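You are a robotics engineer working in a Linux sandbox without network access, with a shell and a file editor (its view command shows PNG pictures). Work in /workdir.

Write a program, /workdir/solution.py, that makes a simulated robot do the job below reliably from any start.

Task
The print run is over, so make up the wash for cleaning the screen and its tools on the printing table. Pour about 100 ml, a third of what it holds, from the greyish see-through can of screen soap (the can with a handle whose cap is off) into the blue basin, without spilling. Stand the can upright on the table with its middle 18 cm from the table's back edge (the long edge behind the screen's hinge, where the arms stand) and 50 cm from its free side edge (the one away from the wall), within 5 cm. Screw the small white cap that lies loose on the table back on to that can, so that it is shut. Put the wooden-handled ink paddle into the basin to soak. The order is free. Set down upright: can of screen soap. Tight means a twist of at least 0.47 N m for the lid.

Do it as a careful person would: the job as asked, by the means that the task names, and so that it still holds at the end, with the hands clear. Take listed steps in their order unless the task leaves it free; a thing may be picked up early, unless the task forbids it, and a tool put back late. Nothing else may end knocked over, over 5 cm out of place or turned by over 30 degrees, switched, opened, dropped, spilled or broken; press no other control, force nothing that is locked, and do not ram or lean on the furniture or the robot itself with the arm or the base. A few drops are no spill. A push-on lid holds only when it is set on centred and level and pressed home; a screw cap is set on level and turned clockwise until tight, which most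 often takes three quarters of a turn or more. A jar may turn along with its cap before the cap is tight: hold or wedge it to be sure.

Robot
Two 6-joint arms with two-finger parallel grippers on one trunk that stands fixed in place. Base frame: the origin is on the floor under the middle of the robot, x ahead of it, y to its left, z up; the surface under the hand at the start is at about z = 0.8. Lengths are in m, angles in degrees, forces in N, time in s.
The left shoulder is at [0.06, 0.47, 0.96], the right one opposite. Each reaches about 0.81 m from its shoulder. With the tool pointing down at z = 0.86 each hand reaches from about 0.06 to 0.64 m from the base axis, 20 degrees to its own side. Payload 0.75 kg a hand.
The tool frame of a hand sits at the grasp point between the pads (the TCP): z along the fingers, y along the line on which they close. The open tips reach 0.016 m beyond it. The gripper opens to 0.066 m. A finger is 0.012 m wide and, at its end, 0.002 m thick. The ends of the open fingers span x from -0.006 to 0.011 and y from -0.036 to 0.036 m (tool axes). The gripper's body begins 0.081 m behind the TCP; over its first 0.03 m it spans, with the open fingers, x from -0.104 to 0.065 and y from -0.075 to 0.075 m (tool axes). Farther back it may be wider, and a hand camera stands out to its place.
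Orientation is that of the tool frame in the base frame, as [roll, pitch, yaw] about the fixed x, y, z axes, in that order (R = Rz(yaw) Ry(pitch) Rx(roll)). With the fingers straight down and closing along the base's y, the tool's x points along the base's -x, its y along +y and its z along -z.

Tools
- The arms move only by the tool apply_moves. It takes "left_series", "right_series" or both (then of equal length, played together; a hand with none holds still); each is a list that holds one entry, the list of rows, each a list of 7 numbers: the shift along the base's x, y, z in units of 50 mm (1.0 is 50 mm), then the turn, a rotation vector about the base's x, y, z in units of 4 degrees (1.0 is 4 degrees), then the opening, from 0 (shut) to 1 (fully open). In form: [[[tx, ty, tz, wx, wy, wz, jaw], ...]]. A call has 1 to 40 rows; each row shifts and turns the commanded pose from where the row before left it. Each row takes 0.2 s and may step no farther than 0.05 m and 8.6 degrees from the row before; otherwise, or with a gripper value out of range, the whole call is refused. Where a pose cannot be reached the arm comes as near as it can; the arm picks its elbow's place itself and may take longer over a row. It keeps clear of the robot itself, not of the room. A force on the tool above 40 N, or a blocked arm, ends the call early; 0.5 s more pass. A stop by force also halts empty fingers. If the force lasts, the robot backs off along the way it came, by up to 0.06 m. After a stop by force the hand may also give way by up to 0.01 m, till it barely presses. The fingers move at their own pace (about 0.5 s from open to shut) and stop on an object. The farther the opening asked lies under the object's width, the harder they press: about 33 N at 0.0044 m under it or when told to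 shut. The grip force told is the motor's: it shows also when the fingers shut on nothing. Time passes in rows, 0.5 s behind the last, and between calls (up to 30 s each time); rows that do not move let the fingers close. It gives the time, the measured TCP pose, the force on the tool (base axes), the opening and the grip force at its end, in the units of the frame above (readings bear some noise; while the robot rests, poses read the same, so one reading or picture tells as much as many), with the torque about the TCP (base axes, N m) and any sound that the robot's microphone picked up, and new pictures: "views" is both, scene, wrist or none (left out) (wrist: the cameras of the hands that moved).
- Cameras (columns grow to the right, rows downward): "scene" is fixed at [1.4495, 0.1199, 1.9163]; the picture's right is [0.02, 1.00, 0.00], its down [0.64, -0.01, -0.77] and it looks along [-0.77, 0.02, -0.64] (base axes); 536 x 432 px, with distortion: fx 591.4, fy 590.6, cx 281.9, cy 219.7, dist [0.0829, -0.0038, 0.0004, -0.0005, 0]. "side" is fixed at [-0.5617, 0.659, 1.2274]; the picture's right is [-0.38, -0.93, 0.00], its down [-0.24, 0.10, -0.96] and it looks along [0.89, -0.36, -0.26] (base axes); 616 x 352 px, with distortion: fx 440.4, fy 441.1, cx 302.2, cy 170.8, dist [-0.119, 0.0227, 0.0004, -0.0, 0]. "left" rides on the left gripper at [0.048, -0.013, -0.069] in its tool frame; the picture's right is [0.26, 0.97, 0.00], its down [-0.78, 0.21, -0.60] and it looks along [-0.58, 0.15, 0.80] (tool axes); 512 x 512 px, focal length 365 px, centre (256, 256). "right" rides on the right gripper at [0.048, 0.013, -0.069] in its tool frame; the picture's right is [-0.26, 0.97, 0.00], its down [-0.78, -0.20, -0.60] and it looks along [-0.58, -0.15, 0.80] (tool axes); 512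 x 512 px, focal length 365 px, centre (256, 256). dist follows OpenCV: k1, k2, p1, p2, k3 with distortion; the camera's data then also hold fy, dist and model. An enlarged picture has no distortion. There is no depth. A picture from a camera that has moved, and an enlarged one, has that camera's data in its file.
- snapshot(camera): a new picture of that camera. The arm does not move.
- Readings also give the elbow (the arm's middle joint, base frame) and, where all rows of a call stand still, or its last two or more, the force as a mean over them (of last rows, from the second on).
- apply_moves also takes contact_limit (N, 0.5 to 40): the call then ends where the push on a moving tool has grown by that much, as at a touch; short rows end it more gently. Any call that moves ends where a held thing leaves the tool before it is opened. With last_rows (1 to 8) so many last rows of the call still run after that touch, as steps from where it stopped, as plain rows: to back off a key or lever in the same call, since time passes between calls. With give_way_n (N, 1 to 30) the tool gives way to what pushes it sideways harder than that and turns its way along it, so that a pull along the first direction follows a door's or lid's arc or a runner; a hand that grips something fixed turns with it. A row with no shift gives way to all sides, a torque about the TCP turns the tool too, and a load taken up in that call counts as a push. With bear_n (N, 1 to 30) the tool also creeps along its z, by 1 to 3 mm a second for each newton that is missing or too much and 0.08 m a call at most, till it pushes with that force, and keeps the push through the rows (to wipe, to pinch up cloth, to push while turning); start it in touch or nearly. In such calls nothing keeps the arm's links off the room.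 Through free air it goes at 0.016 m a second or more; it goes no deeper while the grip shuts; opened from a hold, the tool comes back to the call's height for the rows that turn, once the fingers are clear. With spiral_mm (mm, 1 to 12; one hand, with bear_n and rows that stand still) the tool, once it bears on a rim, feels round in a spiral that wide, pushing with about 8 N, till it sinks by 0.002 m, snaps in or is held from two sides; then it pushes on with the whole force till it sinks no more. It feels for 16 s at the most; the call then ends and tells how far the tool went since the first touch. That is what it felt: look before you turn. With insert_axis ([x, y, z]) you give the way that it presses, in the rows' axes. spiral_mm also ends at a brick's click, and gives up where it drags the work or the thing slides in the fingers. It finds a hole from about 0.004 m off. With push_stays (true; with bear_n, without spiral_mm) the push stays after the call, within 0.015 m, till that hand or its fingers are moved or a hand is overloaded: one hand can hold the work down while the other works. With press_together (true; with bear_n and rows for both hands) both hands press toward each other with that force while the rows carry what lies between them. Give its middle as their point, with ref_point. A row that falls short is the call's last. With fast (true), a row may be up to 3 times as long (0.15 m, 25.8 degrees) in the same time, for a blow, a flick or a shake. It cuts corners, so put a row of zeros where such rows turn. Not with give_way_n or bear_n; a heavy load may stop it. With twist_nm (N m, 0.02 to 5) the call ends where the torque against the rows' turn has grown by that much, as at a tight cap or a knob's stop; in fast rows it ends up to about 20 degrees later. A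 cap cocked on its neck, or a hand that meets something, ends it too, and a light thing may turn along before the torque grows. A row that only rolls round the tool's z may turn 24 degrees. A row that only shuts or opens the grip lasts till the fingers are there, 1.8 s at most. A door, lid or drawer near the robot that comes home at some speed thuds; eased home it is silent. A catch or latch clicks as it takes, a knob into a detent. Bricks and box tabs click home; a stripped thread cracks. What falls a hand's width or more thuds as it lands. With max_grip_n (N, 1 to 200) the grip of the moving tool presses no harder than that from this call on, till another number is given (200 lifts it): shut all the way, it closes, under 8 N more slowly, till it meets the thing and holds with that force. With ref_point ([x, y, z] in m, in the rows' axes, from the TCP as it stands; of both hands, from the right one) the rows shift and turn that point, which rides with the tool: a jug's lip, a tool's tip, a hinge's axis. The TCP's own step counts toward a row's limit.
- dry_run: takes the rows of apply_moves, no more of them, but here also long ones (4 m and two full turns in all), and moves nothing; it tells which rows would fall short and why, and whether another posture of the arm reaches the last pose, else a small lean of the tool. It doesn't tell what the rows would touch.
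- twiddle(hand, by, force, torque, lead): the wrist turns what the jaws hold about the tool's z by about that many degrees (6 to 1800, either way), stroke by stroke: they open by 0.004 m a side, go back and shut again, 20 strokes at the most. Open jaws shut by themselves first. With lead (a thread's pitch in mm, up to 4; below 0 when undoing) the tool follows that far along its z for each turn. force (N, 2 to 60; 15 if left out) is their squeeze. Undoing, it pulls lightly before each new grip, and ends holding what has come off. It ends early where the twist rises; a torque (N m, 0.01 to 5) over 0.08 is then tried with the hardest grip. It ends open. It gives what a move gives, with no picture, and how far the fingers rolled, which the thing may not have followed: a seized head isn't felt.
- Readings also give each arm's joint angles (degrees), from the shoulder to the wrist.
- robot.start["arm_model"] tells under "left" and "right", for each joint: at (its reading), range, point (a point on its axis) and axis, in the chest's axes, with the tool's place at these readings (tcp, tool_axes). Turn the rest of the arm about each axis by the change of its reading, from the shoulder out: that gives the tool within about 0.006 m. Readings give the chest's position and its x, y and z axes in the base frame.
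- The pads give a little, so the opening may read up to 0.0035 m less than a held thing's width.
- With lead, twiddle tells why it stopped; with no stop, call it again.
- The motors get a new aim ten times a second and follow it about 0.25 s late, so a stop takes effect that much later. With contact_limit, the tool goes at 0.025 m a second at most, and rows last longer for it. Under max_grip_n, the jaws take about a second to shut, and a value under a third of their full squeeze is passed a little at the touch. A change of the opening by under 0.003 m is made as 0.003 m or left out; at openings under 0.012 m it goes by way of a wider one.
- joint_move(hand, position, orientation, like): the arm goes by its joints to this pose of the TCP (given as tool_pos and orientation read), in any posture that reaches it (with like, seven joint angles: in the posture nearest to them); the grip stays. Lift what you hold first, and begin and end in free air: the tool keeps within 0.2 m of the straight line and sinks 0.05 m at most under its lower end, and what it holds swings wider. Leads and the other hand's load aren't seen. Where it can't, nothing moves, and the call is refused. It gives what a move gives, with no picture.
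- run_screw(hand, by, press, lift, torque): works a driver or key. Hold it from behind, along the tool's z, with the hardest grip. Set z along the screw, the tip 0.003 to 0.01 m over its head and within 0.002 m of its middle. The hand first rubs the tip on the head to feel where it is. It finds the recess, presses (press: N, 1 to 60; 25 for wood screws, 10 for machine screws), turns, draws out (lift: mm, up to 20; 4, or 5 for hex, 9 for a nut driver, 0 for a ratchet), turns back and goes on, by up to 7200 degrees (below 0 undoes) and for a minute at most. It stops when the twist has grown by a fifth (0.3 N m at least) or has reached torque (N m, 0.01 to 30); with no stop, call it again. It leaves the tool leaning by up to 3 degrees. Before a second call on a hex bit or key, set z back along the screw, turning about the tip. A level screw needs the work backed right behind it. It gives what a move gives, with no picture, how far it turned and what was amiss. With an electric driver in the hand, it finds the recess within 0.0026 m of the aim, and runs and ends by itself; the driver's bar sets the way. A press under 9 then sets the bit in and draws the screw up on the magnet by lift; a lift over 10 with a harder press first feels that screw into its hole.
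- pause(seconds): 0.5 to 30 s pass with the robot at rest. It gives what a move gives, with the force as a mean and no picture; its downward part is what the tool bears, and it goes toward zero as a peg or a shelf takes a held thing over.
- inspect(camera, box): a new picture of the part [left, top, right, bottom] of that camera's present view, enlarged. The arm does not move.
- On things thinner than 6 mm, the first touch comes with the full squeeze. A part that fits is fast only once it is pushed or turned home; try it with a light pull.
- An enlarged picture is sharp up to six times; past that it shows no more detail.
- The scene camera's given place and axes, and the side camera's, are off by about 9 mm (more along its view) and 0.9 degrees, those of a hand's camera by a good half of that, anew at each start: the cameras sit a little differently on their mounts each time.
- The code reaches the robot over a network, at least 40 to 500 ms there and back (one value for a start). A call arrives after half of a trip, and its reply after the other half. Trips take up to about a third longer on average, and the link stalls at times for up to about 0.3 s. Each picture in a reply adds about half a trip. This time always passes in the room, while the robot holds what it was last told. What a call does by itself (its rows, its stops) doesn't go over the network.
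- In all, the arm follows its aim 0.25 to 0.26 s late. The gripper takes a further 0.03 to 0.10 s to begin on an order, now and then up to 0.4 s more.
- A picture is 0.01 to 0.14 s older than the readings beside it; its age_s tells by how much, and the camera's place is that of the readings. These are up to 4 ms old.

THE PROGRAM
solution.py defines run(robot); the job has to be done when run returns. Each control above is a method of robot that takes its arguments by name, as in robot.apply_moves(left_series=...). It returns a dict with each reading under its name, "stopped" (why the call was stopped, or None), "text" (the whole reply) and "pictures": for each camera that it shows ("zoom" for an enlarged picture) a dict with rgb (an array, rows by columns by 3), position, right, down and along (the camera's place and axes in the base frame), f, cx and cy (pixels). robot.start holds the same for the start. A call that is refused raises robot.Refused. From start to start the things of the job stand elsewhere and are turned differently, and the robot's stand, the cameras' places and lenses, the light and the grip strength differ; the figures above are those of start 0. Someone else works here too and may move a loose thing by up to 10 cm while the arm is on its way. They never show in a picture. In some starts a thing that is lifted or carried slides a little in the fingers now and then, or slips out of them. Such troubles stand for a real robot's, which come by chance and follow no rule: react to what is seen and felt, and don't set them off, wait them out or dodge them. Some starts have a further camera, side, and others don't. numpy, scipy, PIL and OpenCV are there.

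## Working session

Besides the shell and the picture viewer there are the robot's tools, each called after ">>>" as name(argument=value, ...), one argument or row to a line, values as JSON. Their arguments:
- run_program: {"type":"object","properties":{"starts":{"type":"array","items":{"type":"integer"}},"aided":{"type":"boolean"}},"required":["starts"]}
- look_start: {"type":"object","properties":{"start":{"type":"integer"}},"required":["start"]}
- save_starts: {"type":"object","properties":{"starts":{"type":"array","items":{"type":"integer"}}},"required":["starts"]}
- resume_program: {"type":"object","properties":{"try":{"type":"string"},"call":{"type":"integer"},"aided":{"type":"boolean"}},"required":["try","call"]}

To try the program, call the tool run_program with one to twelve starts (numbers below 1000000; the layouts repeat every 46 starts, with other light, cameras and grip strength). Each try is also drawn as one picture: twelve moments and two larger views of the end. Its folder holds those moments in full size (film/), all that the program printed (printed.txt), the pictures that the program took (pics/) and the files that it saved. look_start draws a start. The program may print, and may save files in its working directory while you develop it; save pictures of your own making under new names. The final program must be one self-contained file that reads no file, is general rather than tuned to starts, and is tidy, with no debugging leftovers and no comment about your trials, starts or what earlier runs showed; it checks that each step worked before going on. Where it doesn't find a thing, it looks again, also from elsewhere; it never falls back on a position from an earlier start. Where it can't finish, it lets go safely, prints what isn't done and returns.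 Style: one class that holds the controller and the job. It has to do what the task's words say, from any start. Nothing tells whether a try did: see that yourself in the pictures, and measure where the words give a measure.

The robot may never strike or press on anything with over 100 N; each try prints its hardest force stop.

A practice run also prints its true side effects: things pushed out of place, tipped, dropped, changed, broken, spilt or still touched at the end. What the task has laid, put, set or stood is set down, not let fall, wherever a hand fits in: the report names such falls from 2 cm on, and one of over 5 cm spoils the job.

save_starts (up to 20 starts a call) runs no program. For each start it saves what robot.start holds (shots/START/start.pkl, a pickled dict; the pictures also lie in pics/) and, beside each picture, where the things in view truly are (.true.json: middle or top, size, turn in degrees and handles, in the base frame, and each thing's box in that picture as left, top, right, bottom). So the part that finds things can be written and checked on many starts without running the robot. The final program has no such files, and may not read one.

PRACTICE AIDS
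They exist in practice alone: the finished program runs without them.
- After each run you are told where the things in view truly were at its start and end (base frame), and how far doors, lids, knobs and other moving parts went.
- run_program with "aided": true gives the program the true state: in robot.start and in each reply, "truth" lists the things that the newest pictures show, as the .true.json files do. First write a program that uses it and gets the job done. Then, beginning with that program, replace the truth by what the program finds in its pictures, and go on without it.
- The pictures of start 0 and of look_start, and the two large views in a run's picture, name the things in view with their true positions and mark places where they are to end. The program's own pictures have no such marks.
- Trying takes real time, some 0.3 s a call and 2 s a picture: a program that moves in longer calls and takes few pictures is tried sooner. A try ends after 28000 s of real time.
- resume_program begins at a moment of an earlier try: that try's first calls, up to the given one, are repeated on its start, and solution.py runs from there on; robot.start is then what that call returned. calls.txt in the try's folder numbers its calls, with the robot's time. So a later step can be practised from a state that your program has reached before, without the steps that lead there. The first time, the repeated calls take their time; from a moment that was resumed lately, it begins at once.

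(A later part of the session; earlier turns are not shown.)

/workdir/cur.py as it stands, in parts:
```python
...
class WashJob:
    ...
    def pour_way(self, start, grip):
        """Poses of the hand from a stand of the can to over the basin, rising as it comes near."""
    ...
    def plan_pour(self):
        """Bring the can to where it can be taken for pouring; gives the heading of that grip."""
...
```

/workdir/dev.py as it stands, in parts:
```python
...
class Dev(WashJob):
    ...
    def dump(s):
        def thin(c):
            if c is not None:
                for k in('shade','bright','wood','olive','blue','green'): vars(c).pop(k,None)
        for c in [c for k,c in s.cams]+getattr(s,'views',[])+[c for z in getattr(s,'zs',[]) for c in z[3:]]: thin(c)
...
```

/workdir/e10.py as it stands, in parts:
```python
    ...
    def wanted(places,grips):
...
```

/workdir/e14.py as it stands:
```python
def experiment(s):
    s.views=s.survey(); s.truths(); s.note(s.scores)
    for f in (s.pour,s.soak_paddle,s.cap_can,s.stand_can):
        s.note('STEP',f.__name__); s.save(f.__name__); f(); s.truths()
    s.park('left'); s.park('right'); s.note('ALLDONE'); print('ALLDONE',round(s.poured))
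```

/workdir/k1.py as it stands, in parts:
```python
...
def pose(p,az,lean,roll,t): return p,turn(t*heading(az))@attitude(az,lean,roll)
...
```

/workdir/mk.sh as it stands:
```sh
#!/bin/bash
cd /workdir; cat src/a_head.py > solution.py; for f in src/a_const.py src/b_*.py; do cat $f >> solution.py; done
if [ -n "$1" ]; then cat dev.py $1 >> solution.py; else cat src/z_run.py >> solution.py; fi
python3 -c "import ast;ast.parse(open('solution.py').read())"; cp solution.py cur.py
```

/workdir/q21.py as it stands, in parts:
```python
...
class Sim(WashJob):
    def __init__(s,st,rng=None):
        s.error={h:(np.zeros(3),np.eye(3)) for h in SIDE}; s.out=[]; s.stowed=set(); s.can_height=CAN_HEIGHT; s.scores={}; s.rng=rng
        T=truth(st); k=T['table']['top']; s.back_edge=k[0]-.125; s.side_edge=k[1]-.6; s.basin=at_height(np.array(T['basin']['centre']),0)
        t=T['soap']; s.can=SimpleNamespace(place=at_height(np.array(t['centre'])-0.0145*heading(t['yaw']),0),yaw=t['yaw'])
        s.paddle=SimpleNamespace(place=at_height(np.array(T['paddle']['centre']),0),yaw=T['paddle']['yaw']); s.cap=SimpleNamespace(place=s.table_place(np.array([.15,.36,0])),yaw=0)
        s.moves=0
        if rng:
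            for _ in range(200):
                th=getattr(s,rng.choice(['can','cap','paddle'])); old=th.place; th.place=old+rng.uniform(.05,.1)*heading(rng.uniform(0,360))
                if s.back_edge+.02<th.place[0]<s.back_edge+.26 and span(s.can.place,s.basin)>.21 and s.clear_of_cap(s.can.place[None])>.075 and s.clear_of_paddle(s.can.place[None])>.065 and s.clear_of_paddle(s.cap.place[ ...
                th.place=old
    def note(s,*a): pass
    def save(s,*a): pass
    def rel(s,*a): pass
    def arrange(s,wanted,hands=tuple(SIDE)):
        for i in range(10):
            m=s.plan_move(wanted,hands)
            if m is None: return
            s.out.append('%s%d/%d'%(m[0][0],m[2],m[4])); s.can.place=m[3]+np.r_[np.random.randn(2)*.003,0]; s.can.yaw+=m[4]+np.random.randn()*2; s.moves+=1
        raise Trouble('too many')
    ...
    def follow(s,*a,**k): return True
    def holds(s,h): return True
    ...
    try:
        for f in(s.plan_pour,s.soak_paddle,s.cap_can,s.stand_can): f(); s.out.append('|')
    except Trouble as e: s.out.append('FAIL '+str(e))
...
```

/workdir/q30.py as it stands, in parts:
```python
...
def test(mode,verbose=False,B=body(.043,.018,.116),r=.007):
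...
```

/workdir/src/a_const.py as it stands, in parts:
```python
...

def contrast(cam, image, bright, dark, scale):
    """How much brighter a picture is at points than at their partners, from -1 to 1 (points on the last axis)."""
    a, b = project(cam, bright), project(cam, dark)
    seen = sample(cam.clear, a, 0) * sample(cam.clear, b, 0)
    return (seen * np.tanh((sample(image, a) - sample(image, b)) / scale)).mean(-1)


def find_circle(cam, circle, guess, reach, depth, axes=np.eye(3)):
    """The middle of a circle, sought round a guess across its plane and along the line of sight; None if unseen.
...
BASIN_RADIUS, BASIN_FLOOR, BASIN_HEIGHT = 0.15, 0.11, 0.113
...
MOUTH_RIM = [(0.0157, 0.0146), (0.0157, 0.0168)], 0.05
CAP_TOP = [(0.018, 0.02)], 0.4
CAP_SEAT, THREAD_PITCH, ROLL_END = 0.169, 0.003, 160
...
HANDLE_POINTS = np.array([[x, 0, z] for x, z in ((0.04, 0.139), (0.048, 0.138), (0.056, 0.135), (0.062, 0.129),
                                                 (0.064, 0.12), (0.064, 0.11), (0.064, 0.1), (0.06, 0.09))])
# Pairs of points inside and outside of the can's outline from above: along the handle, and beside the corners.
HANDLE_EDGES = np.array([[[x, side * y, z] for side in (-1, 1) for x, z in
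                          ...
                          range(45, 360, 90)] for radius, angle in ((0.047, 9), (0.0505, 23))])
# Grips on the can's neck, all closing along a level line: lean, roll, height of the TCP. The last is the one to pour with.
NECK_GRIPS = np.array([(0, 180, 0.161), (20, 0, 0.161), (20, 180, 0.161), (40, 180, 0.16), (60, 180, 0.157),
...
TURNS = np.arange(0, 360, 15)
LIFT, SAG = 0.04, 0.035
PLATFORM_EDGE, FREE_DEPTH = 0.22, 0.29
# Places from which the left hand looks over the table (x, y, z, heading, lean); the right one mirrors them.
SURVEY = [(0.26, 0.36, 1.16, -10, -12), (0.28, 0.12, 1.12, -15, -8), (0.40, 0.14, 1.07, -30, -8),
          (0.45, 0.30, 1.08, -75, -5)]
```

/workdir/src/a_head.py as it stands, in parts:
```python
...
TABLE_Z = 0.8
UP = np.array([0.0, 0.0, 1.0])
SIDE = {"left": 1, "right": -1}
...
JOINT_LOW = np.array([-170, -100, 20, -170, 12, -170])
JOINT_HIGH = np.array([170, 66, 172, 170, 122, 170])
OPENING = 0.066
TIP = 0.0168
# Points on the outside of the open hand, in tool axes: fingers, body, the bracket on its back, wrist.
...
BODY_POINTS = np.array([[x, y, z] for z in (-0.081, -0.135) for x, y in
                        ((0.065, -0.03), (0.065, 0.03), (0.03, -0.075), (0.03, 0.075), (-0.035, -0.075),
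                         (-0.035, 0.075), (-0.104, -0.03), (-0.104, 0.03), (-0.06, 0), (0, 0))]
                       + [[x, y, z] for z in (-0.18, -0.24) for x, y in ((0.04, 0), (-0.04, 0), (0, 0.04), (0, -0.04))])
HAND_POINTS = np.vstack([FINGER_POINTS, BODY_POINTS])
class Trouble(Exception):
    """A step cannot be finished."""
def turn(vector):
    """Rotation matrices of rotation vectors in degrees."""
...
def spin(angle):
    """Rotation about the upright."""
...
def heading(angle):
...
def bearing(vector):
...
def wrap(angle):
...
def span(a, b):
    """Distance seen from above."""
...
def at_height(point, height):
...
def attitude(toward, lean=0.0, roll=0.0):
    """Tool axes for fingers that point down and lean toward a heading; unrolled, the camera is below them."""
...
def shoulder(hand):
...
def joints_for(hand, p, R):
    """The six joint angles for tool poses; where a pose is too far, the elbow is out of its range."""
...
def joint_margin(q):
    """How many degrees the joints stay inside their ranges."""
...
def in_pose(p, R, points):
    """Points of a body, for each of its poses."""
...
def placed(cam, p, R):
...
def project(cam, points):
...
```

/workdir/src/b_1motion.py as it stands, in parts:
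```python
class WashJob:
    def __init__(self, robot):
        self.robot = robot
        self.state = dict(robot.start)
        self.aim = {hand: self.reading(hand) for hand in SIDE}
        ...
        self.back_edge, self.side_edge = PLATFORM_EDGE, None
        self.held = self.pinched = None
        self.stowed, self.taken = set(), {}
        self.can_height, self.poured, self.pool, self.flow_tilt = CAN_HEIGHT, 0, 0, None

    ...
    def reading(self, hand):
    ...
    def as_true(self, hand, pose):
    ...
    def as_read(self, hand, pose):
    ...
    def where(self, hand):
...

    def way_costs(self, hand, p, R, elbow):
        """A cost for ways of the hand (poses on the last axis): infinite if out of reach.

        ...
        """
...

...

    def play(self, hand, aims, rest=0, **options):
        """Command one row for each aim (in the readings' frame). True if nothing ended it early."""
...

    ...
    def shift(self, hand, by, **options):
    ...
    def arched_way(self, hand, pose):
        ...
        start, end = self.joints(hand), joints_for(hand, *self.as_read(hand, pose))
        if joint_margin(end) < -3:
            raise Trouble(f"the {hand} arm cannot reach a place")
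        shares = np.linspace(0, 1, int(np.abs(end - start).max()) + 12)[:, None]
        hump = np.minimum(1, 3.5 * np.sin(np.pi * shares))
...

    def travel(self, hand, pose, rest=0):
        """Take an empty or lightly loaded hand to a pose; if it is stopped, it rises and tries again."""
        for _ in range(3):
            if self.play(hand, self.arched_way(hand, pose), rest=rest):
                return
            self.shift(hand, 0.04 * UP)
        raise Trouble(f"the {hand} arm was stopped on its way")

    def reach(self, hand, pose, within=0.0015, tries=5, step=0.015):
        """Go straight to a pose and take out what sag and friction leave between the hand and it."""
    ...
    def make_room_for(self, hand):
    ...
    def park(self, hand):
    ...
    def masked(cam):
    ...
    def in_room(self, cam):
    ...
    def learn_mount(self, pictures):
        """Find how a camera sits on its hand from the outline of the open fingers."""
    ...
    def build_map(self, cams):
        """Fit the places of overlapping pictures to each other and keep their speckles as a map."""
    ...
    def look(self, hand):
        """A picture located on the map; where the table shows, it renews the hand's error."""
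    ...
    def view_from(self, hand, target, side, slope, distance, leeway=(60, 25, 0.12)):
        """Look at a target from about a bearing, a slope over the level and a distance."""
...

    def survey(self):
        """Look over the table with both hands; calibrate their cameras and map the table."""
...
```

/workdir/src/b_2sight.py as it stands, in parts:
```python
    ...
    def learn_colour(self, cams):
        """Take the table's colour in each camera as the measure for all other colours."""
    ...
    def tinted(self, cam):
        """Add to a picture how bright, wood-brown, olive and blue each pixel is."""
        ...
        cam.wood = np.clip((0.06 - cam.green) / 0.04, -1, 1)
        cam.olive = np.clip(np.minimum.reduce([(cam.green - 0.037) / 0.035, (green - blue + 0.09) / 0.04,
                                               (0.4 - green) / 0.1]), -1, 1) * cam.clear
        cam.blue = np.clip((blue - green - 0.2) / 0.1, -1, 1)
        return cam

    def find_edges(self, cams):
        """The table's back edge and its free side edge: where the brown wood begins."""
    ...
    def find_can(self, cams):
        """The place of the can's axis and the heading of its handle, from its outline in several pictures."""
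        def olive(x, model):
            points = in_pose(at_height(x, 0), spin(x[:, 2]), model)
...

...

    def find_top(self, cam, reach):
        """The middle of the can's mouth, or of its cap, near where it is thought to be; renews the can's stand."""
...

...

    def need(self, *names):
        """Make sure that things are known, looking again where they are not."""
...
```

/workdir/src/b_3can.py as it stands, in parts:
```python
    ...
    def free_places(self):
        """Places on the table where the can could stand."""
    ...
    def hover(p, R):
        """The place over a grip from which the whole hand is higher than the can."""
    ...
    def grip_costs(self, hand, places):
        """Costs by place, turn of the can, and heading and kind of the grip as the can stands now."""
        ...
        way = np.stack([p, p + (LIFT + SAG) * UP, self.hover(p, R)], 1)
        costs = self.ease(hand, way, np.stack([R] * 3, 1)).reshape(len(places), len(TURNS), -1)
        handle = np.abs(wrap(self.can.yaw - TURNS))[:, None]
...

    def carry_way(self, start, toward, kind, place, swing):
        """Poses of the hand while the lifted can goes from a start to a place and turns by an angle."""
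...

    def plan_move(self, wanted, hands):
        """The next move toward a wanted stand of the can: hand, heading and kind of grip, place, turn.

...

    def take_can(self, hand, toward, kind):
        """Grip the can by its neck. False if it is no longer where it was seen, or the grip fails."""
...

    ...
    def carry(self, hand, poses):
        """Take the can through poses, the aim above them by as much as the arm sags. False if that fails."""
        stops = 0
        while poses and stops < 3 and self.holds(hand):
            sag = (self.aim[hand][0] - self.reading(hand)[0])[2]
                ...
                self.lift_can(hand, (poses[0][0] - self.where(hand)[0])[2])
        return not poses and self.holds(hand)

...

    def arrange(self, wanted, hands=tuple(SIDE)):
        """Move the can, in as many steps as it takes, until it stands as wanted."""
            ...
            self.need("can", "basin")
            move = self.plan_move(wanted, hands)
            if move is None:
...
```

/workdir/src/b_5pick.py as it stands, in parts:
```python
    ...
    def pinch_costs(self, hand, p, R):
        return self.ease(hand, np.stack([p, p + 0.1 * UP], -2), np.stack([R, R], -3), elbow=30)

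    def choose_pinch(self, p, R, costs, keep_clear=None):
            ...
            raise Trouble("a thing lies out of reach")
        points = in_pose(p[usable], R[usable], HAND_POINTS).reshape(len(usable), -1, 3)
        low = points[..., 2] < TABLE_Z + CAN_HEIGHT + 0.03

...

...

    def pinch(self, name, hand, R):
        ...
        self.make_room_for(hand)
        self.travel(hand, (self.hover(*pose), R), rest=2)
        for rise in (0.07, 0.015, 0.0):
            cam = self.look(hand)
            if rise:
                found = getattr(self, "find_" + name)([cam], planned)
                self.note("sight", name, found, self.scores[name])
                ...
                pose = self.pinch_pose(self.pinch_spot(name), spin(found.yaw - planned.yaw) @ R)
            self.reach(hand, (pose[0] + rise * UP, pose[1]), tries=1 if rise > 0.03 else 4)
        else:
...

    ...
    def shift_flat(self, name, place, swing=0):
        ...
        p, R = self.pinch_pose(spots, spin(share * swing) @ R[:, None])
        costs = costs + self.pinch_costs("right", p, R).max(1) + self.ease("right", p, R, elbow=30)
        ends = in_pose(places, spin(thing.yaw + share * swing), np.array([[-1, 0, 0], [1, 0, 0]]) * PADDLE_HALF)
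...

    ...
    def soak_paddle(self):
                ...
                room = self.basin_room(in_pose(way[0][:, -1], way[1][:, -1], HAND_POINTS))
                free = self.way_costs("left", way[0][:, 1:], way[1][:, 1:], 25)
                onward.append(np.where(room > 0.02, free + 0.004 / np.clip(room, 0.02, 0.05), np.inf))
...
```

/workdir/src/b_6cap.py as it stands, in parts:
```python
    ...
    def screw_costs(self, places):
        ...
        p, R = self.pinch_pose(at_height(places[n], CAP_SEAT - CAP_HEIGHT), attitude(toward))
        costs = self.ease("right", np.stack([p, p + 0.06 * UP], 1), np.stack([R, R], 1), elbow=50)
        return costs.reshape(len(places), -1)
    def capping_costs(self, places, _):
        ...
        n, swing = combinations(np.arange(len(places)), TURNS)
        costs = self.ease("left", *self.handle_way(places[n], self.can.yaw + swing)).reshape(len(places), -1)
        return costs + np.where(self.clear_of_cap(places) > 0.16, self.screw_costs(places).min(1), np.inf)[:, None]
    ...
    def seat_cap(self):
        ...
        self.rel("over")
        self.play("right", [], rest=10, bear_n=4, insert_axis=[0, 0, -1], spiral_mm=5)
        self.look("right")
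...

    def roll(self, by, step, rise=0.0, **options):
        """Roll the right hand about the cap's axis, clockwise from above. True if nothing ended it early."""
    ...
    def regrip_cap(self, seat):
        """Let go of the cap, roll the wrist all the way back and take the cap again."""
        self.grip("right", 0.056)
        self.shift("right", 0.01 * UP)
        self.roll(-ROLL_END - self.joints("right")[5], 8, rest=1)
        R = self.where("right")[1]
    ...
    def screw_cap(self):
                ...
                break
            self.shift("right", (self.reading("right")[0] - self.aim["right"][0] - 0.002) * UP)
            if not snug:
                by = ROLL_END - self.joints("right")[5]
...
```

```bash
cd /workdir && cat > ed.py <<'E'
def sub(f,a,b,n=1):
    s=open('src/'+f).read(); assert a in s,(f,a); open('src/'+f,'w').write(s.replace(a,b) if n==0 else s.replace(a,b,n))
def cut(f,a,b,new):
    s=open('src/'+f).read(); i=s.index(a); j=s.index(b,i) if b else len(s); open('src/'+f,'w').write(s[:i]+new+s[j:])
E
python3 - <<'E'
from q30 import *
for m in((1,.06),(1,.07),(1,.08)): print(m,test(m))
for p in [(0.39,0.165,1.05,-30,-5),(0.385,0.165,1.055,-30,-4),(0.26,0.36,1.16,-10,-9),(0.28,0.13,1.11,-15,-6)]: print(np.round(joints_for('left',np.array(p[:3]),attitude(*p[3:]))))
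E
python3 - <<'E'
from ed import *
cut('b_1motion.py','    def way_costs','    def play','''    def way_costs(self, hand, p, R, load):
        """A cost for ways of the hand (poses on the last axis): infinite if out of reach.

        A stretched elbow costs much, above all under load, because the arm then sags and misreads forces.
        """
        q = joints_for(hand, *self.as_read(hand, (p, R)))
        margin, bend = joint_margin(q).min(-1), q[..., 2]
        lack = np.maximum(np.where(load, self.loaded_bend, FREE_BEND) - bend, 0).max(-1)
        possible = (np.abs(np.diff(q, axis=-2)).max((-1, -2)) < 60) & (margin > 7) & (bend > 40 * np.array(load)).all(-1)
        return np.where(possible, 3 / np.clip(margin, 7, 30) + lack**2 / 300, np.inf)

    def ease(self, hand, p, R, load=True):
        """The cost of ways, with a share for coming near the table or the basin."""
        room = self.room(in_pose(p, R, BODY_POINTS), can=False).min(-1)
        return self.way_costs(hand, p, R, load) + np.where(room > 0.025, 0.008 / np.clip(room, 0.02, 0.06), np.inf)

''')
sub('b_1motion.py','        self.held = self.pinched = None\n','        self.held = self.pinched = None\n        self.loaded_bend = LOADED_BEND\n')
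sub('a_head.py','OPENING = 0.066\n','# The elbow angles down to which an arm moves with ease.\nFREE_BEND, LOADED_BEND = 52, 72\nOPENING = 0.066\n')
sub('b_1motion.py','''        if joint_margin(end) < -3:
            raise Trouble(f"the {hand} arm cannot reach a place")
''','''        if joint_margin(end) < -10:
            raise Trouble(f"the {hand} arm cannot reach a place")
        end = np.clip(end, JOINT_LOW, JOINT_HIGH)
''')
sub('b_1motion.py','''rest=rest):
                return
''','''rest=rest) or np.linalg.norm(self.where(hand)[0] - pose[0]) < 0.015:
                return
''')
cut('b_1motion.py','    def survey',None,'''    def sweep(self, hand, take):
        """Pictures of the whole table by one hand."""
        cams, side = [], SIDE[hand]
        for other in SIDE:
            self.park(other)
        for x, y, z, toward, lean in SURVEY:
            self.travel(hand, self.as_true(hand, (np.array([x, side * y, z]), attitude(side * toward, lean))), rest=2)
            cams.append(take(hand))
        return cams

    def survey(self):
        """Look over the table with both hands; calibrate their cameras and map the table."""
        cams = []
        for hand in SIDE:
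            taken = self.sweep(hand, self.picture)
            self.learn_mount(taken)
            cams += [self.in_room(self.masked(placed(cam, *self.mount[hand]))) for cam in taken]
        cams = self.build_map(cams)
        self.learn_colour(cams)
        cams = [self.tinted(cam) for cam in cams]
        self.find_edges(cams)
        self.take_stock(cams)
        return cams
''')
sub('a_const.py','(0.26, 0.36, 1.16, -10, -12), (0.28, 0.12, 1.12, -15, -8), (0.40, 0.14, 1.07, -30, -8),','(0.26, 0.36, 1.16, -10, -11), (0.28, 0.125, 1.115, -15, -7), (0.39, 0.16, 1.06, -30, -6),')
sub('b_2sight.py','''        cam.olive = np.clip(np.minimum.reduce([(cam.green - 0.037) / 0.035, (green - blue + 0.09) / 0.04,
                                               (0.4 - green) / 0.1]), -1, 1) * cam.clear
''','''        cam.dull_yellow = np.minimum((green - blue + 0.09) / 0.04, (0.4 - green) / 0.1)
        cam.olive = olive(cam, 0.037)
''')
sub('b_2sight.py','def olive(x, model):','def cover(x, model):'); sub('b_2sight.py','olive(x, ','cover(x, ',0)
cut('b_2sight.py','    def find_top','    def need','''    def outline_fit(self, cam, yaws):
        """For turns of the can in its place: how many square centimetres of its outline a picture fills."""
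        masks = np.zeros((len(yaws), *cam.green[::2, ::2].shape), np.uint8)
        centimetre = 0.005 * cam.f / np.linalg.norm(at_height(self.can.place, 0.12) - cam.p)
        for mask, R in zip(masks, spin(yaws)):
            body, handle = ((4 * project(cam, in_pose(self.can.place, R, part))).astype(np.int32)
                            for part in (BODY_OUTLINE, HANDLE_POINTS))
            cv2.fillConvexPoly(mask, cv2.convexHull(body), 1, shift=3)
            cv2.polylines(mask, [handle], False, 1, round(1.4 * centimetre + 0.5), shift=3)
        core = cam.green[::2, ::2][masks.all(0) & (cam.clear[::2, ::2] > 0)]
        if len(core) < 20:
            return np.zeros(len(yaws))
        return (masks * olive(cam, np.median(core) - 0.06)[::2, ::2]).sum((1, 2)) / centimetre**2

    def find_top(self, cam, reach):
        """The middle of the can's mouth, or of its cap, near where it is thought to be; renews the can's stand."""
        guess = at_height(self.can.place, self.can_height)
        top = find_circle(cam, CAP_TOP if "cap" in self.stowed else MOUTH_RIM, guess, reach, 0.002 if cam.located else 0.02)
        if top is not None and cam.located:
            self.can.place = at_height(top, 0)
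            yaws = self.can.yaw + np.arange(-24, 25, 2)
            fit = self.outline_fit(cam, yaws)
            self.scores["yaw"] = fit.max() - max(fit[0], fit[-1])
            if (cam.p - top)[2] > 0.7 * span(cam.p, top) and fit.max() > max(fit[0], fit[-1]) + 1:
                self.can.yaw = yaws[fit.argmax()]
        return top

    def study_can(self):
        """Look down on the can, from several sides if need be, to be sure of its place and its handle's side."""
        hand = min(SIDE, key=lambda hand: span(shoulder(hand), self.can.place))
        self.make_room_for(hand)
        yaws, fits = np.arange(0, 360, 3), []
        for slope, aside in ((80, 0), (68, 70), (68, -70)):
            side = bearing(shoulder(hand) - self.can.place) + aside
            cam = self.view_from(hand, at_height(self.can.place, self.can_height), side, slope, 0.19, (70, 16, 0.08))
            if cam and cam.located and self.find_top(cam, 0.028) is not None:
                fits.append(self.outline_fit(cam, yaws))
                fit = sum(fits)
                self.can.yaw = yaws[fit.argmax()]
                self.note("study", self.can, fit.max() - fit[np.abs(wrap(yaws - self.can.yaw)) > 45].max())
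                if fit.max() > fit[np.abs(wrap(yaws - self.can.yaw)) > 45].max() + 1.5:
                    break
        if not fits:
            self.can = None

    def take_stock(self, cams):
        """Find the things that are still loose on the table in a set of located pictures."""
        for name in ("basin", "can", "paddle", "cap"):
            if name not in self.stowed:
                setattr(self, name, getattr(self, "find_" + name)(cams))
        if self.can is not None:
            self.study_can()

    def look_round(self):
        """Look over the whole table anew."""
        self.take_stock([cam for hand in SIDE for cam in self.sweep(hand, self.look) if cam.located])

''')
cut('a_const.py','# Pairs of points inside and outside','# Grips on','''BODY_OUTLINE = np.array([0.0354 * heading(corner) + 0.018 * heading(corner + angle) + z * UP for z in (0.004, 0.116)
                         for corner in range(45, 360, 90) for angle in (-45, -15, 15, 45)])
''')
sub('a_const.py','def contrast(','''def olive(cam, green):
    """How like the can's colour each pixel is, from -1 to 1, given how green it has to be."""
    return np.clip(np.minimum((cam.green - green) / 0.035, cam.dull_yellow), -1, 1) * cam.clear


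def contrast(''')
sub('b_3can.py','''np.stack([R] * 3, 1)).reshape''','''np.stack([R] * 3, 1), [True, True, False]).reshape''')
cut('b_3can.py','    def plan_move','    def take_can','''    def plan_move(self, wanted):
        """The next move toward a wanted stand of the can: hand, heading and kind of grip, place, turn.

        wanted gives the costs by place and turn. None if no move is worth its price.
        """
        places = np.vstack([self.can.place, self.free_places()])
        grips = {hand: self.grip_costs(hand, places) for hand in SIDE}
        cost = wanted(places, grips) + np.zeros(len(TURNS))
        effort = MOVE_PRICE + span(places, self.can.place)[:, None] + np.abs(wrap(TURNS)) / 1000
        best, least = (cost[0, 0], None), cost.min()
        for moves in (1, 2, 3):
            if best[0] < least + moves * (MOVE_PRICE + 0.9):
                break
            for hand in SIDE:
                total = (cost + effort)[..., None, None] + grips[hand] + grips[hand][0, 0]
                order = np.argsort(total, None)[:min(1500, (total < best[0]).sum())]
                n, k, j, kind = np.unravel_index(order, total.shape)
                for swing in (TURNS[k], TURNS[k] - 360) if len(order) else ():
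                    p, R = self.carry_way(self.can.place, TURNS[j], kind, places[n], swing)
                    sums = total.flat[order] + np.maximum(self.ease(hand, p, R), self.ease(hand, p + SAG * UP, R))
                    sums[span(p, self.basin).min(1) < min(BASIN_RADIUS + 0.075, span(self.can.place, self.basin))] = np.inf
                    m = sums.argmin()
                    if sums[m] < best[0]:
                        best = sums[m], (hand, TURNS[j[m]], kind[m], places[n[m]], swing[m])
            onward = [np.where(np.isfinite(grip[0, 0]), np.inf, (cost[..., None, None] + 1.5 * grip).min((0, 1))) + 1.5 * grip
                      for grip in grips.values()]
            cost = np.minimum(cost, np.min(onward, (0, 3, 4)) + MOVE_PRICE + 0.4)
        if not np.isfinite(best[0]):
            raise Trouble("there is no way to move the can to where it is needed")
        return best[1]

''')
sub('a_const.py','LIFT, SAG = 0.04, 0.035','LIFT, SAG, APPROACH, MOVE_PRICE = 0.04, 0.035, 0.11, 0.5')
sub('b_3can.py','def arrange(self, wanted, hands=tuple(SIDE)):','def arrange(self, wanted):'); sub('b_3can.py','self.plan_move(wanted, hands)','self.plan_move(wanted)')
cut('b_3can.py','        stops = 0\n','        return not poses','''        stops, sag = 0, None
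        while poses and stops < 3 and self.holds(hand):
            sag = sag if stops else (self.aim[hand][0] - self.reading(hand)[0])[2]
            if self.follow(hand, [(p + sag * UP, R) for p, R in poses[:4]], step=0.02, step_turn=5.0):
                poses = poses[4:]
            elif self.holds(hand):
                stops += 1
                self.loaded_bend = min(self.loaded_bend + 3, LOADED_BEND + 15)
                self.shift(hand, sag * UP, step=0.02)
''')
sub('b_5pick.py','''        return self.ease(hand, np.stack([p, p + 0.1 * UP], -2), np.stack([R, R], -3), elbow=30)''','''        return self.ease(hand, np.stack([p - APPROACH * R[..., 2], p, p + 0.1 * UP], -2), np.stack([R] * 3, -3), False)''')
sub('b_5pick.py','self.ease("right", p, R, elbow=30)','self.ease("right", p, R, False)')
sub('b_5pick.py','way[1][:, 1:], 25)','way[1][:, 1:], False)')
sub('b_5pick.py','''        points = in_pose(p[usable], R[usable], HAND_POINTS).reshape''','''        points = in_pose(p[usable], R[usable], np.vstack([HAND_POINTS, BODY_POINTS - APPROACH * UP])).reshape''')
sub('b_5pick.py','''        self.travel(hand, (self.hover(*pose), R), rest=2)
        for rise in (0.07, 0.015, 0.0):
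            cam = self.look(hand)
            if rise:
''','''        self.travel(hand, (pose[0] - APPROACH * R[:, 2], R), rest=2)
        for back in (0.055, 0.015, 0.0):
            cam = self.look(hand)
            if back:
''')
sub('b_5pick.py','(pose[0] + rise * UP, pose[1]), tries=1 if rise > 0.03 else 4)','(pose[0] - back * pose[1][:, 2], pose[1]), tries=1 if back > 0.03 else 4)')
sub('b_6cap.py',', elbow=50)',')')
sub('b_6cap.py','self.can.yaw + swing))','self.can.yaw + swing), False)')
cut('b_6cap.py','''        self.play("right", [], rest=10, bear_n=4''','    def roll','''        for search in ({}, {"spiral_mm": 5}):
            self.play("right", [], rest=14, bear_n=4, insert_axis=[0, 0, -1], **search)
            self.aim["right"] = self.reading("right")
            self.look("right")
            self.rel("on")
            p, R = self.where("right")
            self.note("seat", p + R @ top)
            if (p + R @ top)[2] < TABLE_Z + CAP_SEAT + 0.005:
                return self.holds("right")
        return False

''')
sub('b_6cap.py','''        self.grip("right", 0.056)
        self.shift("right", 0.01 * UP)
''','''        self.jaw["right"] = 1.0
        self.shift("right", 0.003 * UP, rest=2)
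        self.shift("right", 0.027 * UP)
''')
sub('b_6cap.py','''            self.shift("right", (self.reading("right")[0] - self.aim["right"][0] - 0.002) * UP)
''','')
E
sed -i 's/def arrange(s,wanted,hands=tuple(SIDE)):/def arrange(s,wanted):/; s/s.plan_move(wanted,hands)/s.plan_move(wanted)/; s/s.out=\[\]; s.stowed/s.out=[]; s.loaded_bend=LOADED_BEND; s.jaw=dict(left=1,right=1); s.stowed/' q21.py
python3 - <<'E'
s=open('/workdir/q21.py').read()
s=s.replace("s.out.append('%s%d/%d'%(m[0][0],m[2],m[4]));","p,R=s.carry_way(s.can.place,m[1],m[2],m[3],m[4]); s.out.append('%s%d/%d(%d)'%(m[0][0],m[2],m[4],joints_for(m[0],p+SAG*UP,R)[:,2].min()));")
s=s.replace("for f in(s.plan_pour,","for f in(s.pp,").replace("    def note(s,*a): pass","    def pp(s):\n        p,R=s.pour_way(s.can.place,s.plan_pour()); p,R=s.pour_way(s.can.place,s.plan_pour()); s.out.append('P(%d)'%joints_for('left',p+SAG*UP,R)[:,2].min())\n    def note(s,*a): pass")
open('/workdir/q21.py','w').write(s)
E
sed -i "s/for k in('shade','bright','wood','olive','blue','green')/for k in('shade','bright','wood','olive','blue','green','dull_yellow')/" dev.py
./mk.sh e14.py; (python3 q21.py 0 $(seq 0 22) > v/o1.txt 2>&1 & python3 q21.py 0 $(seq 23 45) > v/o2.txt 2>&1; wait); cat v/o1.txt v/o2.txt | sed 's/paddle/pd/g' | cut -c1-190
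```

```text
(1, 0.06) (np.int64(10), np.int64(2), array([1., 4.]), array([-1.38,  1.75,  2.56,  4.27]))
(1, 0.07) (np.int64(8), np.int64(1), array([1., 3.]), array([-1.48,  1.92,  3.01,  4.58]))
(1, 0.08) (np.int64(8), np.int64(1), array([1., 3.]), array([-1.57,  2.09,  3.19,  4.42]))
[-42.  22.  61.  -1. 101. -12.]
[-43.  21.  63.  -1. 101. -13.]
[-27. -16.  88.  -3. 117. -18.]
[-55.  14.  62.  -4. 108. -41.]
0 5 l3/30(67) P(58) | l3/0(74) pd-l0 yaw75 | cap-r0 l3/-15(76) r3/-75(73) st(0.39,-0.16) 96 cap-r0 | r5/0(69) | 4
1 5 l3/15(62) P(69) | l3/0(72) pd-l0 yaw75 | cap-r0 l3/15(72) r3/-90(75) st(0.47,-0.23) 134 cap-r0 | r5/0(76) | 4
2 6 l3/-15(64) P(82) | l3/0(72) pd-l15 yaw255 | cap-r0 l3/-15(72) r3/-30(75) r1/-120(71) st(0.40,-0.17) 99 cap-r0 | r5/0(74) | 4
3 7 l3/-30(70) l5/-45(69) r5/-60(78) P(65) | r3/0(73) pd-l0 yaw270 | r5/30(71) cap-r15 r5/60(72) st(0.40,-0.16) 76 cap-r0 | r5/0(73) | 4
4 6 r4/-15(72) r3/-90(72) P(61) | pd-l0 yaw0 | r3/-15(71) cap-r8 l3/15(71) r1/120(62) st(0.35,-0.13) 81 cap-r0 | r5/0(76) | 4
5 5 r5/-15(72) P(57) | pd-l15 yaw75 | r5/0(72) cap-r8 l4/0(71) r3/75(69) st(0.40,-0.17) 74 cap-r0 | r5/0(74) | 4
6 5 l5/-75(65) P(97) | pd-l15 yaw90 | cap-r23 l4/0(77) r4/0(70) r1/90(63) st(0.40,-0.13) 84 cap-r0 | r5/0(58) | 4
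7 3 P(92) | pd-l8 yaw0 | cap-r8 l3/-30(71) r1/-150(59) st(0.35,-0.18) 88 cap-r0 | r5/0(69) | 3
8 6 l3/0(71) P(79) | l3/15(69) pd-l0 yaw270 | cap-r0 l3/0(75) r3/-90(67) r1/-45(72) st(0.39,-0.17) 91 cap-r0 | r5/0(69) | 4
9 5 l3/15(59) l5/-15(66) P(53) | pd-l30 yaw60 | cap-r23 l5/-30(62) r1/-150(68) st(0.40,-0.21) 91 cap-r0 | r5/0(74) | 3
10 7 l5/-30(67) P(102) | pd-l0 yaw0 | cap-r15 l5/15(83) l4/-15(75) r4/-15(75) r4/15(73) r1/90(64) st(0.35,-0.12) 83 cap-r0 | r5/0(69) | 6
11 4 P(71) | pd-l8 yaw120 | l5/0(71) cap-r8 l5/-30(84) r1/-150(62) st(0.34,-0.18) 87 cap-r0 | r5/0(69) | 4
12 8 r5/-30(71) P(70) | r5/0(87) pd-l23 yaw60 | r5/15(76) cap-r0 r5/0(77) r5/-15(86) r4/0(79) r1/105(72) st(0.37,-0.14) 79 cap-r0 | r4/0(76) | 6
13 5 l5/0(74) P(78) | pd-l8 yaw225 | cap-r15 l5/15(75) r5/0(77) r1/105(58) st(0.35,-0.12) 71 cap-r0 | r5/0(69) | 4
14 4 P(71) | pd-l8 yaw75 | l5/0(72) cap-r8 l5/0(79) r1/-195(65) st(0.35,-0.18) 100 cap-r0 | r5/0(69) | 4
15 6 l3/-15(48) P(86) | l3/15(71) pd-l0 yaw270 | cap-r0 l3/0(75) r3/-120(66) r1/-15(83) st(0.34,-0.18) 89 cap-r0 | r5/0(69) | 4
16 4 P(68) | pd-l0 yaw0 | cap-r0 l5/-15(71) r3/-75(77) r1/-45(84) st(0.39,-0.17) 86 cap-r0 | r5/0(76) | 4
17 4 P(57) | pd-l8 yaw90 | r3/30(69) cap-r8 r3/15(72) r1/120(63) st(0.35,-0.15) 82 cap-r0 | r5/0(76) | 4
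18 8 l5/-60(75) P(104) | l4/0(83) pd-l0 yaw0 | cap-r15 l3/0(78) l4/-15(80) l3/0(72) r3/-30(72) r1/120(73) st(0.34,-0.13) 81 cap-r0 | r5/0(67) | 6
19 8 l3/-15(68) l5/-30(81) l5/-45(63) P(89) | pd-l0 yaw0 | cap-r15 l4/0(71) l4/-15(73) r4/15(69) r1/90(64) st(0.35,-0.12) 81 cap-r0 | r5/0(69) | 6
20 11 r5/15(73) l3/-15(73) l3/-30(73) l5/-30(75) l5/-45(75) P(88) | pd-l0 yaw0 | cap-r8 l5/0(83) l4/0(76) r4/-15(75) r4/15(76) r1/90(66) st(0.35,-0.12) 74 cap-r0 | r5/0(69) | 7
21 11 r3/-90(59) r1/-30(92) r4/-15(75) l5/0(81) l5/-45(77) P(101) | l5/0(91) pd-l15 yaw60 | cap-r0 l4/0(73) l4/-15(72) r4/15(71) r1/90(61) st(0.35,-0.13) 76 cap-r0 | r5/0(76) | 7
22 6 l3/0(73) P(83) | l3/0(71) pd-l0 yaw0 | cap-r0 l3/-30(73) r3/0(76) r0/195(72) st(0.35,-0.13) 82 cap-r0 | r5/0(76) | 5
3.0217391304347827
23 6 l3/30(76) l3/0(69) P(64) | l3/0(69) pd-l0 yaw0 | cap-r8 l3/0(69) r3/-105(71) st(0.37,-0.18) 101 cap-r0 | r5/0(69) | 4
24 11 r5/0(80) r4/-30(71) r5/-15(91) r5/-15(95) r3/-60(79) r4/0(72) P(65) | r5/0(82) pd-l15 yaw240 | r4/15(73) cap-r0 l1/30(74) r3/60(70) st(0.35,-0.17) 83 cap-r0 | r5/0(76) | 5
25 8 l5/-30(68) l5/-15(75) l5/-15(61) P(74) | pd-l0 yaw270 | l5/15(76) cap-r23 l5/0(79) l4/0(71) r5/60(68) st(0.40,-0.13) 77 cap-r0 | r5/0(58) | 4
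26 6 P(83) | l5/0(84) pd-l15 yaw90 | cap-r0 l5/0(83) l4/0(76) r4/15(75) r1/90(66) st(0.34,-0.12) 81 cap-r0 | r5/0(69) | 5
27 11 r5/-30(75) r5/-30(75) r5/-15(75) l5/-45(67) P(83) | l5/15(83) pd-l15 yaw60 | cap-r0 l5/0(75) r4/-15(72) r4/-15(72) r4/15(73) r1/105(59) st(0.35,-0.13) 90 cap-r0 | r5/0(76) | 8
28 7 l5/-30(75) l5/-30(76) P(74) | pd-l0 yaw285 | cap-r23 l5/0(77) r5/0(81) r4/15(72) r1/90(75) st(0.40,-0.18) 88 cap-r0 | r5/0(73) | 6
29 5 l3/0(67) P(65) | l3/0(76) pd-l15 yaw240 | cap-r0 l3/-30(73) r3/-75(69) st(0.37,-0.15) 83 cap-r0 | r5/0(76) | 4
30 7 l5/-30(73) P(76) | pd-l0 yaw0 | l5/30(76) cap-r8 l4/0(76) l4/0(76) r4/15(75) r1/105(65) st(0.35,-0.12) 81 cap-r0 | r5/0(69) | 5
31 5 l3/15(68) P(73) | l3/0(77) pd-l0 yaw0 | cap-r0 l3/-30(73) r5/-60(68) st(0.41,-0.18) 96 cap-r0 | r5/0(69) | 4
32 5 P(73) | pd-l15 yaw270 | cap-r15 l5/15(73) r5/15(73) r1/105(60) st(0.40,-0.17) 86 cap-r0 | r5/0(73) l3/15(68) | 4
33 10 r5/-30(76) r5/-15(75) l5/15(75) l5/-15(73) l5/-45(68) P(81) | pd-l8 yaw45 | cap-r15 r5/0(73) r5/-30(77) r5/30(76) r1/90(57) st(0.35,-0.13) 75 cap-r0 | r5/0(76) | 7
34 5 P(87) | pd-l0 yaw0 | cap-r15 l5/15(78) l5/15(71) r5/15(72) r1/90(59) st(0.35,-0.13) 82 cap-r0 | r5/0(69) | 5
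35 5 r5/45(68) P(76) | pd-l23 yaw75 | cap-r8 r5/0(72) r3/0(73) r1/120(73) st(0.35,-0.13) 85 cap-r0 | r5/0(76) | 5
36 10 r5/-15(79) r3/-15(75) r5/-15(82) r5/-15(74) r5/30(72) r4/-15(79) r4/-15(76) r4/30(75) r5/-15(97) r5/0(72) FAIL too many 3
37 8 l4/-30(72) l4/-30(69) l5/-45(80) P(80) | l5/0(79) pd-l7 yaw210 | cap-r15 r5/0(75) r5/15(86) r1/90(57) st(0.35,-0.12) 78 cap-r0 | r5/0(76) | 6
38 10 r5/0(80) r5/-15(89) r5/-15(89) r5/-15(76) r5/-60(72) P(67) | r3/0(77) pd-l7 yaw60 | r5/45(72) cap-r15 l2/30(81) r5/30(72) st(0.35,-0.13) 87 cap-r0 | r5/0(67) | 5
39 7 r3/30(63) P(67) | r1/0(88) pd-l0 yaw0 | r4/45(75) cap-r8 l3/0(73) r3/15(72) r1/90(74) st(0.35,-0.12) 77 cap-r0 | r5/0(69) | 4
40 9 l3/-45(71) l4/-30(76) l5/-60(81) P(86) | pd-l0 yaw270 | cap-r23 l5/15(78) r4/-15(71) r4/-15(73) r4/15(73) r1/90(65) st(0.35,-0.12) 76 cap-r0 | r5/0(69) | 7
41 8 l5/-45(73) P(96) | l4/0(76) pd-l0 yaw270 | cap-r0 l5/0(83) l4/-15(76) r4/-15(75) r4/15(74) r1/105(64) st(0.35,-0.12) 82 cap-r0 | r5/0(69) | 6
42 6 l3/-15(67) P(76) | l5/0(73) pd-l8 yaw30 | l5/0(72) cap-r15 l5/-15(74) r1/-135(65) st(0.40,-0.18) 99 cap-r0 | r5/0(67) | 4
43 11 r5/30(72) r5/-15(88) r5/-15(88) r5/30(72) r5/-15(86) r5/-15(86) r5/-45(70) P(56) | r4/0(82) pd-r0 pd-l30 yaw225 | r4/15(77) cap-r0 r3/90(64) st(0.40,-0.21) 90 cap-r0 | r5/0(92) | 5
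44 5 l3/0(75) P(73) | pd-l0 yaw0 | cap-r15 l3/-30(74) r3/0(71) r0/225(70) st(0.35,-0.13) 91 cap-r0 | r5/0(67) | 4
45 6 r5/-15(76) P(65) | r4/0(73) pd-l30 yaw75 | r4/15(73) cap-r0 l3/30(72) r3/60(76) st(0.35,-0.17) 86 cap-r0 | r5/0(76) | 4
3.717391304347826
```

```bash
cd /workdir && python3 - <<'E'
from ed import *
sub('b_3can.py','if best[0] < least + moves * (MOVE_PRICE + 0.9):','if best[0] < least + moves * DETOUR_PRICE - 1.5:')
sub('b_3can.py','np.min(onward, (0, 3, 4)) + MOVE_PRICE + 0.4)','np.min(onward, (0, 3, 4)) + DETOUR_PRICE)')
sub('b_3can.py','1.5 * grip','grip',0)
sub('a_const.py','LIFT, SAG, APPROACH, MOVE_PRICE = 0.04, 0.035, 0.11, 0.5','LIFT, SAG, APPROACH = 0.04, 0.035, 0.11\nMOVE_PRICE, DETOUR_PRICE = 0.3, 3')
sub('b_2sight.py','np.median(core) - 0.06','np.median(core) - 0.07')
E
cat > q21all.sh <<'E'
cd /workdir; ./mk.sh e14.py; (python3 q21.py ${1:-0} $(seq 0 22) > v/o1.txt 2>&1 & python3 q21.py ${1:-0} $(seq 23 45) > v/o2.txt 2>&1; wait); cat v/o1.txt v/o2.txt | sed 's/paddle/pd/g; s/ yaw[0-9]*//; s/ cap-r0 |/ |/' | cut -c1-190
E
chmod +x q21all.sh; ./q21all.sh | awk '$2>6 || /FAIL/ || /\((4[0-9]|5[0-4])\)/ || NF==1'
```

```text
3 8 l3/-30(70) l5/-45(70) l5/-45(69) P(73) | l5/0(71) pd-l0 | cap-r23 l5/0(71) r5/0(86) r1/90(66) st(0.41,-0.18) 83 | r5/0(73) | 5
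5 5 r5/-15(72) P(60) | pd-l15 | r5/0(72) cap-r8 l4/0(71) r1/90(53) st(0.40,-0.19) 85 | r5/0(74) | 4
9 7 l3/15(59) l5/-15(66) P(58) | l5/30(67) pd-l23 | cap-r0 l5/0(72) r4/15(70) r1/120(59) st(0.40,-0.17) 84 | r5/0(74) | 4
12 8 r5/-30(71) P(70) | r5/0(86) pd-l23 | r5/15(76) cap-r0 r5/0(76) r5/-15(86) r5/15(86) r1/105(60) st(0.35,-0.14) 84 | r5/0(85) | 6
15 6 l3/-15(48) P(87) | l3/15(72) pd-l0 | cap-r0 l3/0(75) r3/-90(67) r1/-45(78) st(0.39,-0.16) 85 | r5/0(69) | 4
18 7 l5/-60(75) P(104) | l5/0(87) pd-l0 | cap-r15 l3/0(78) l4/-15(79) l3/30(70) r5/60(79) st(0.35,-0.13) 75 | r5/0(67) | 5
19 11 l3/-15(68) l5/-30(79) l5/-45(79) P(91) | pd-l0 | l5/0(76) cap-r0 l4/0(73) l5/15(78) r4/-15(70) r4/-15(74) r4/15(75) r1/90(66) st(0.35,-0.11) 85 | r5/0(69) | 7
21 6 r3/15(53) l3/15(72) P(71) | l3/0(73) pd-l15 | cap-r0 l3/-15(74) r3/-90(72) st(0.41,-0.21) 96 | r5/0(76) | 4
2.891304347826087
23 8 l3/15(63) l3/15(69) P(65) | l3/0(69) pd-l0 | cap-r8 l3/-15(71) r3/-90(70) r2/0(79) r5/-15(109) st(0.35,-0.16) 86 | r5/0(69) | 4
24 11 r5/0(80) r5/-30(74) r5/15(74) r4/0(79) r0/60(79) r3/105(63) P(65) | r3/15(70) pd-l15 | r3/15(71) cap-r8 r3/30(71) r1/-210(70) st(0.35,-0.21) 82 | r5/0(76) | 5
25 8 l4/-15(74) l5/-45(74) P(72) | pd-l0 | l5/15(75) cap-r23 l5/0(76) r5/0(72) r5/75(68) st(0.40,-0.13) 76 | r5/0(58) l3/0(74) | 4
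26 7 P(83) | l5/0(84) pd-l15 | cap-r0 l4/0(73) l5/15(71) r4/-15(72) r4/15(73) r1/90(65) st(0.35,-0.12) 71 | r5/0(69) | 5
27 8 r5/-30(75) r5/-15(75) l5/-15(78) l5/-45(70) P(86) | pd-l15 | cap-r8 l5/15(72) r5/0(80) r3/75(76) st(0.35,-0.13) 74 | r5/0(76) | 6
28 7 l5/-60(55) P(89) | l5/0(76) pd-l0 | cap-r15 l4/0(70) r4/0(72) r1/90(62) st(0.40,-0.18) 75 | r5/0(73) l3/0(72) | 5
33 7 r5/-30(76) r5/-15(76) l5/-45(74) P(80) | pd-l8 | cap-r8 l5/0(77) r5/60(63) r1/30(74) st(0.35,-0.13) 85 | r5/0(76) | 5
36 7 r5/0(79) r4/-30(82) r1/-75(67) r5/0(76) P(71) | pd-l23 | l5/30(78) cap-r8 r5/60(70) st(0.36,-0.12) 76 | r5/0(69) | 3
37 10 l4/-30(72) l4/-45(70) r5/-30(75) P(71) | pd-l15 | l5/15(70) cap-r0 l5/15(70) l4/-15(79) l4/-15(76) r4/15(72) r1/90(59) st(0.35,-0.13) 82 | r5/0(76) | 7
38 8 r5/0(80) r5/-15(90) r1/-90(56) r5/0(73) P(75) | pd-l7 | l5/30(78) cap-r15 l3/0(73) l3/45(57) st(0.35,-0.07) 58 | r5/-15(72) | 3
40 9 l3/-45(71) l1/-30(71) l5/-75(65) P(85) | pd-l0 | l4/15(78) cap-r0 l4/0(73) l4/-15(72) r4/0(81) r1/105(71) st(0.35,-0.12) 84 | r5/0(69) | 6
42 7 l3/-15(67) P(78) | l3/0(69) pd-l8 | cap-r15 l3/-30(68) r3/-15(71) r1/-120(70) st(0.40,-0.18) 92 | r5/0(73) l3/0(72) | 5
43 9 r5/30(72) r5/-15(86) r5/-15(87) r5/-15(86) r5/-45(70) P(56) | r4/0(81) pd-r0 pd-l30 | r4/15(77) cap-r0 r1/90(53) st(0.40,-0.21) 86 | r5/0(92) | 5
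44 4 l3/0(75) P(73) | pd-l0 | cap-r15 l3/-30(75) r1/-135(51) st(0.35,-0.13) 96 | r5/0(67) | 3
3.4130434782608696
```

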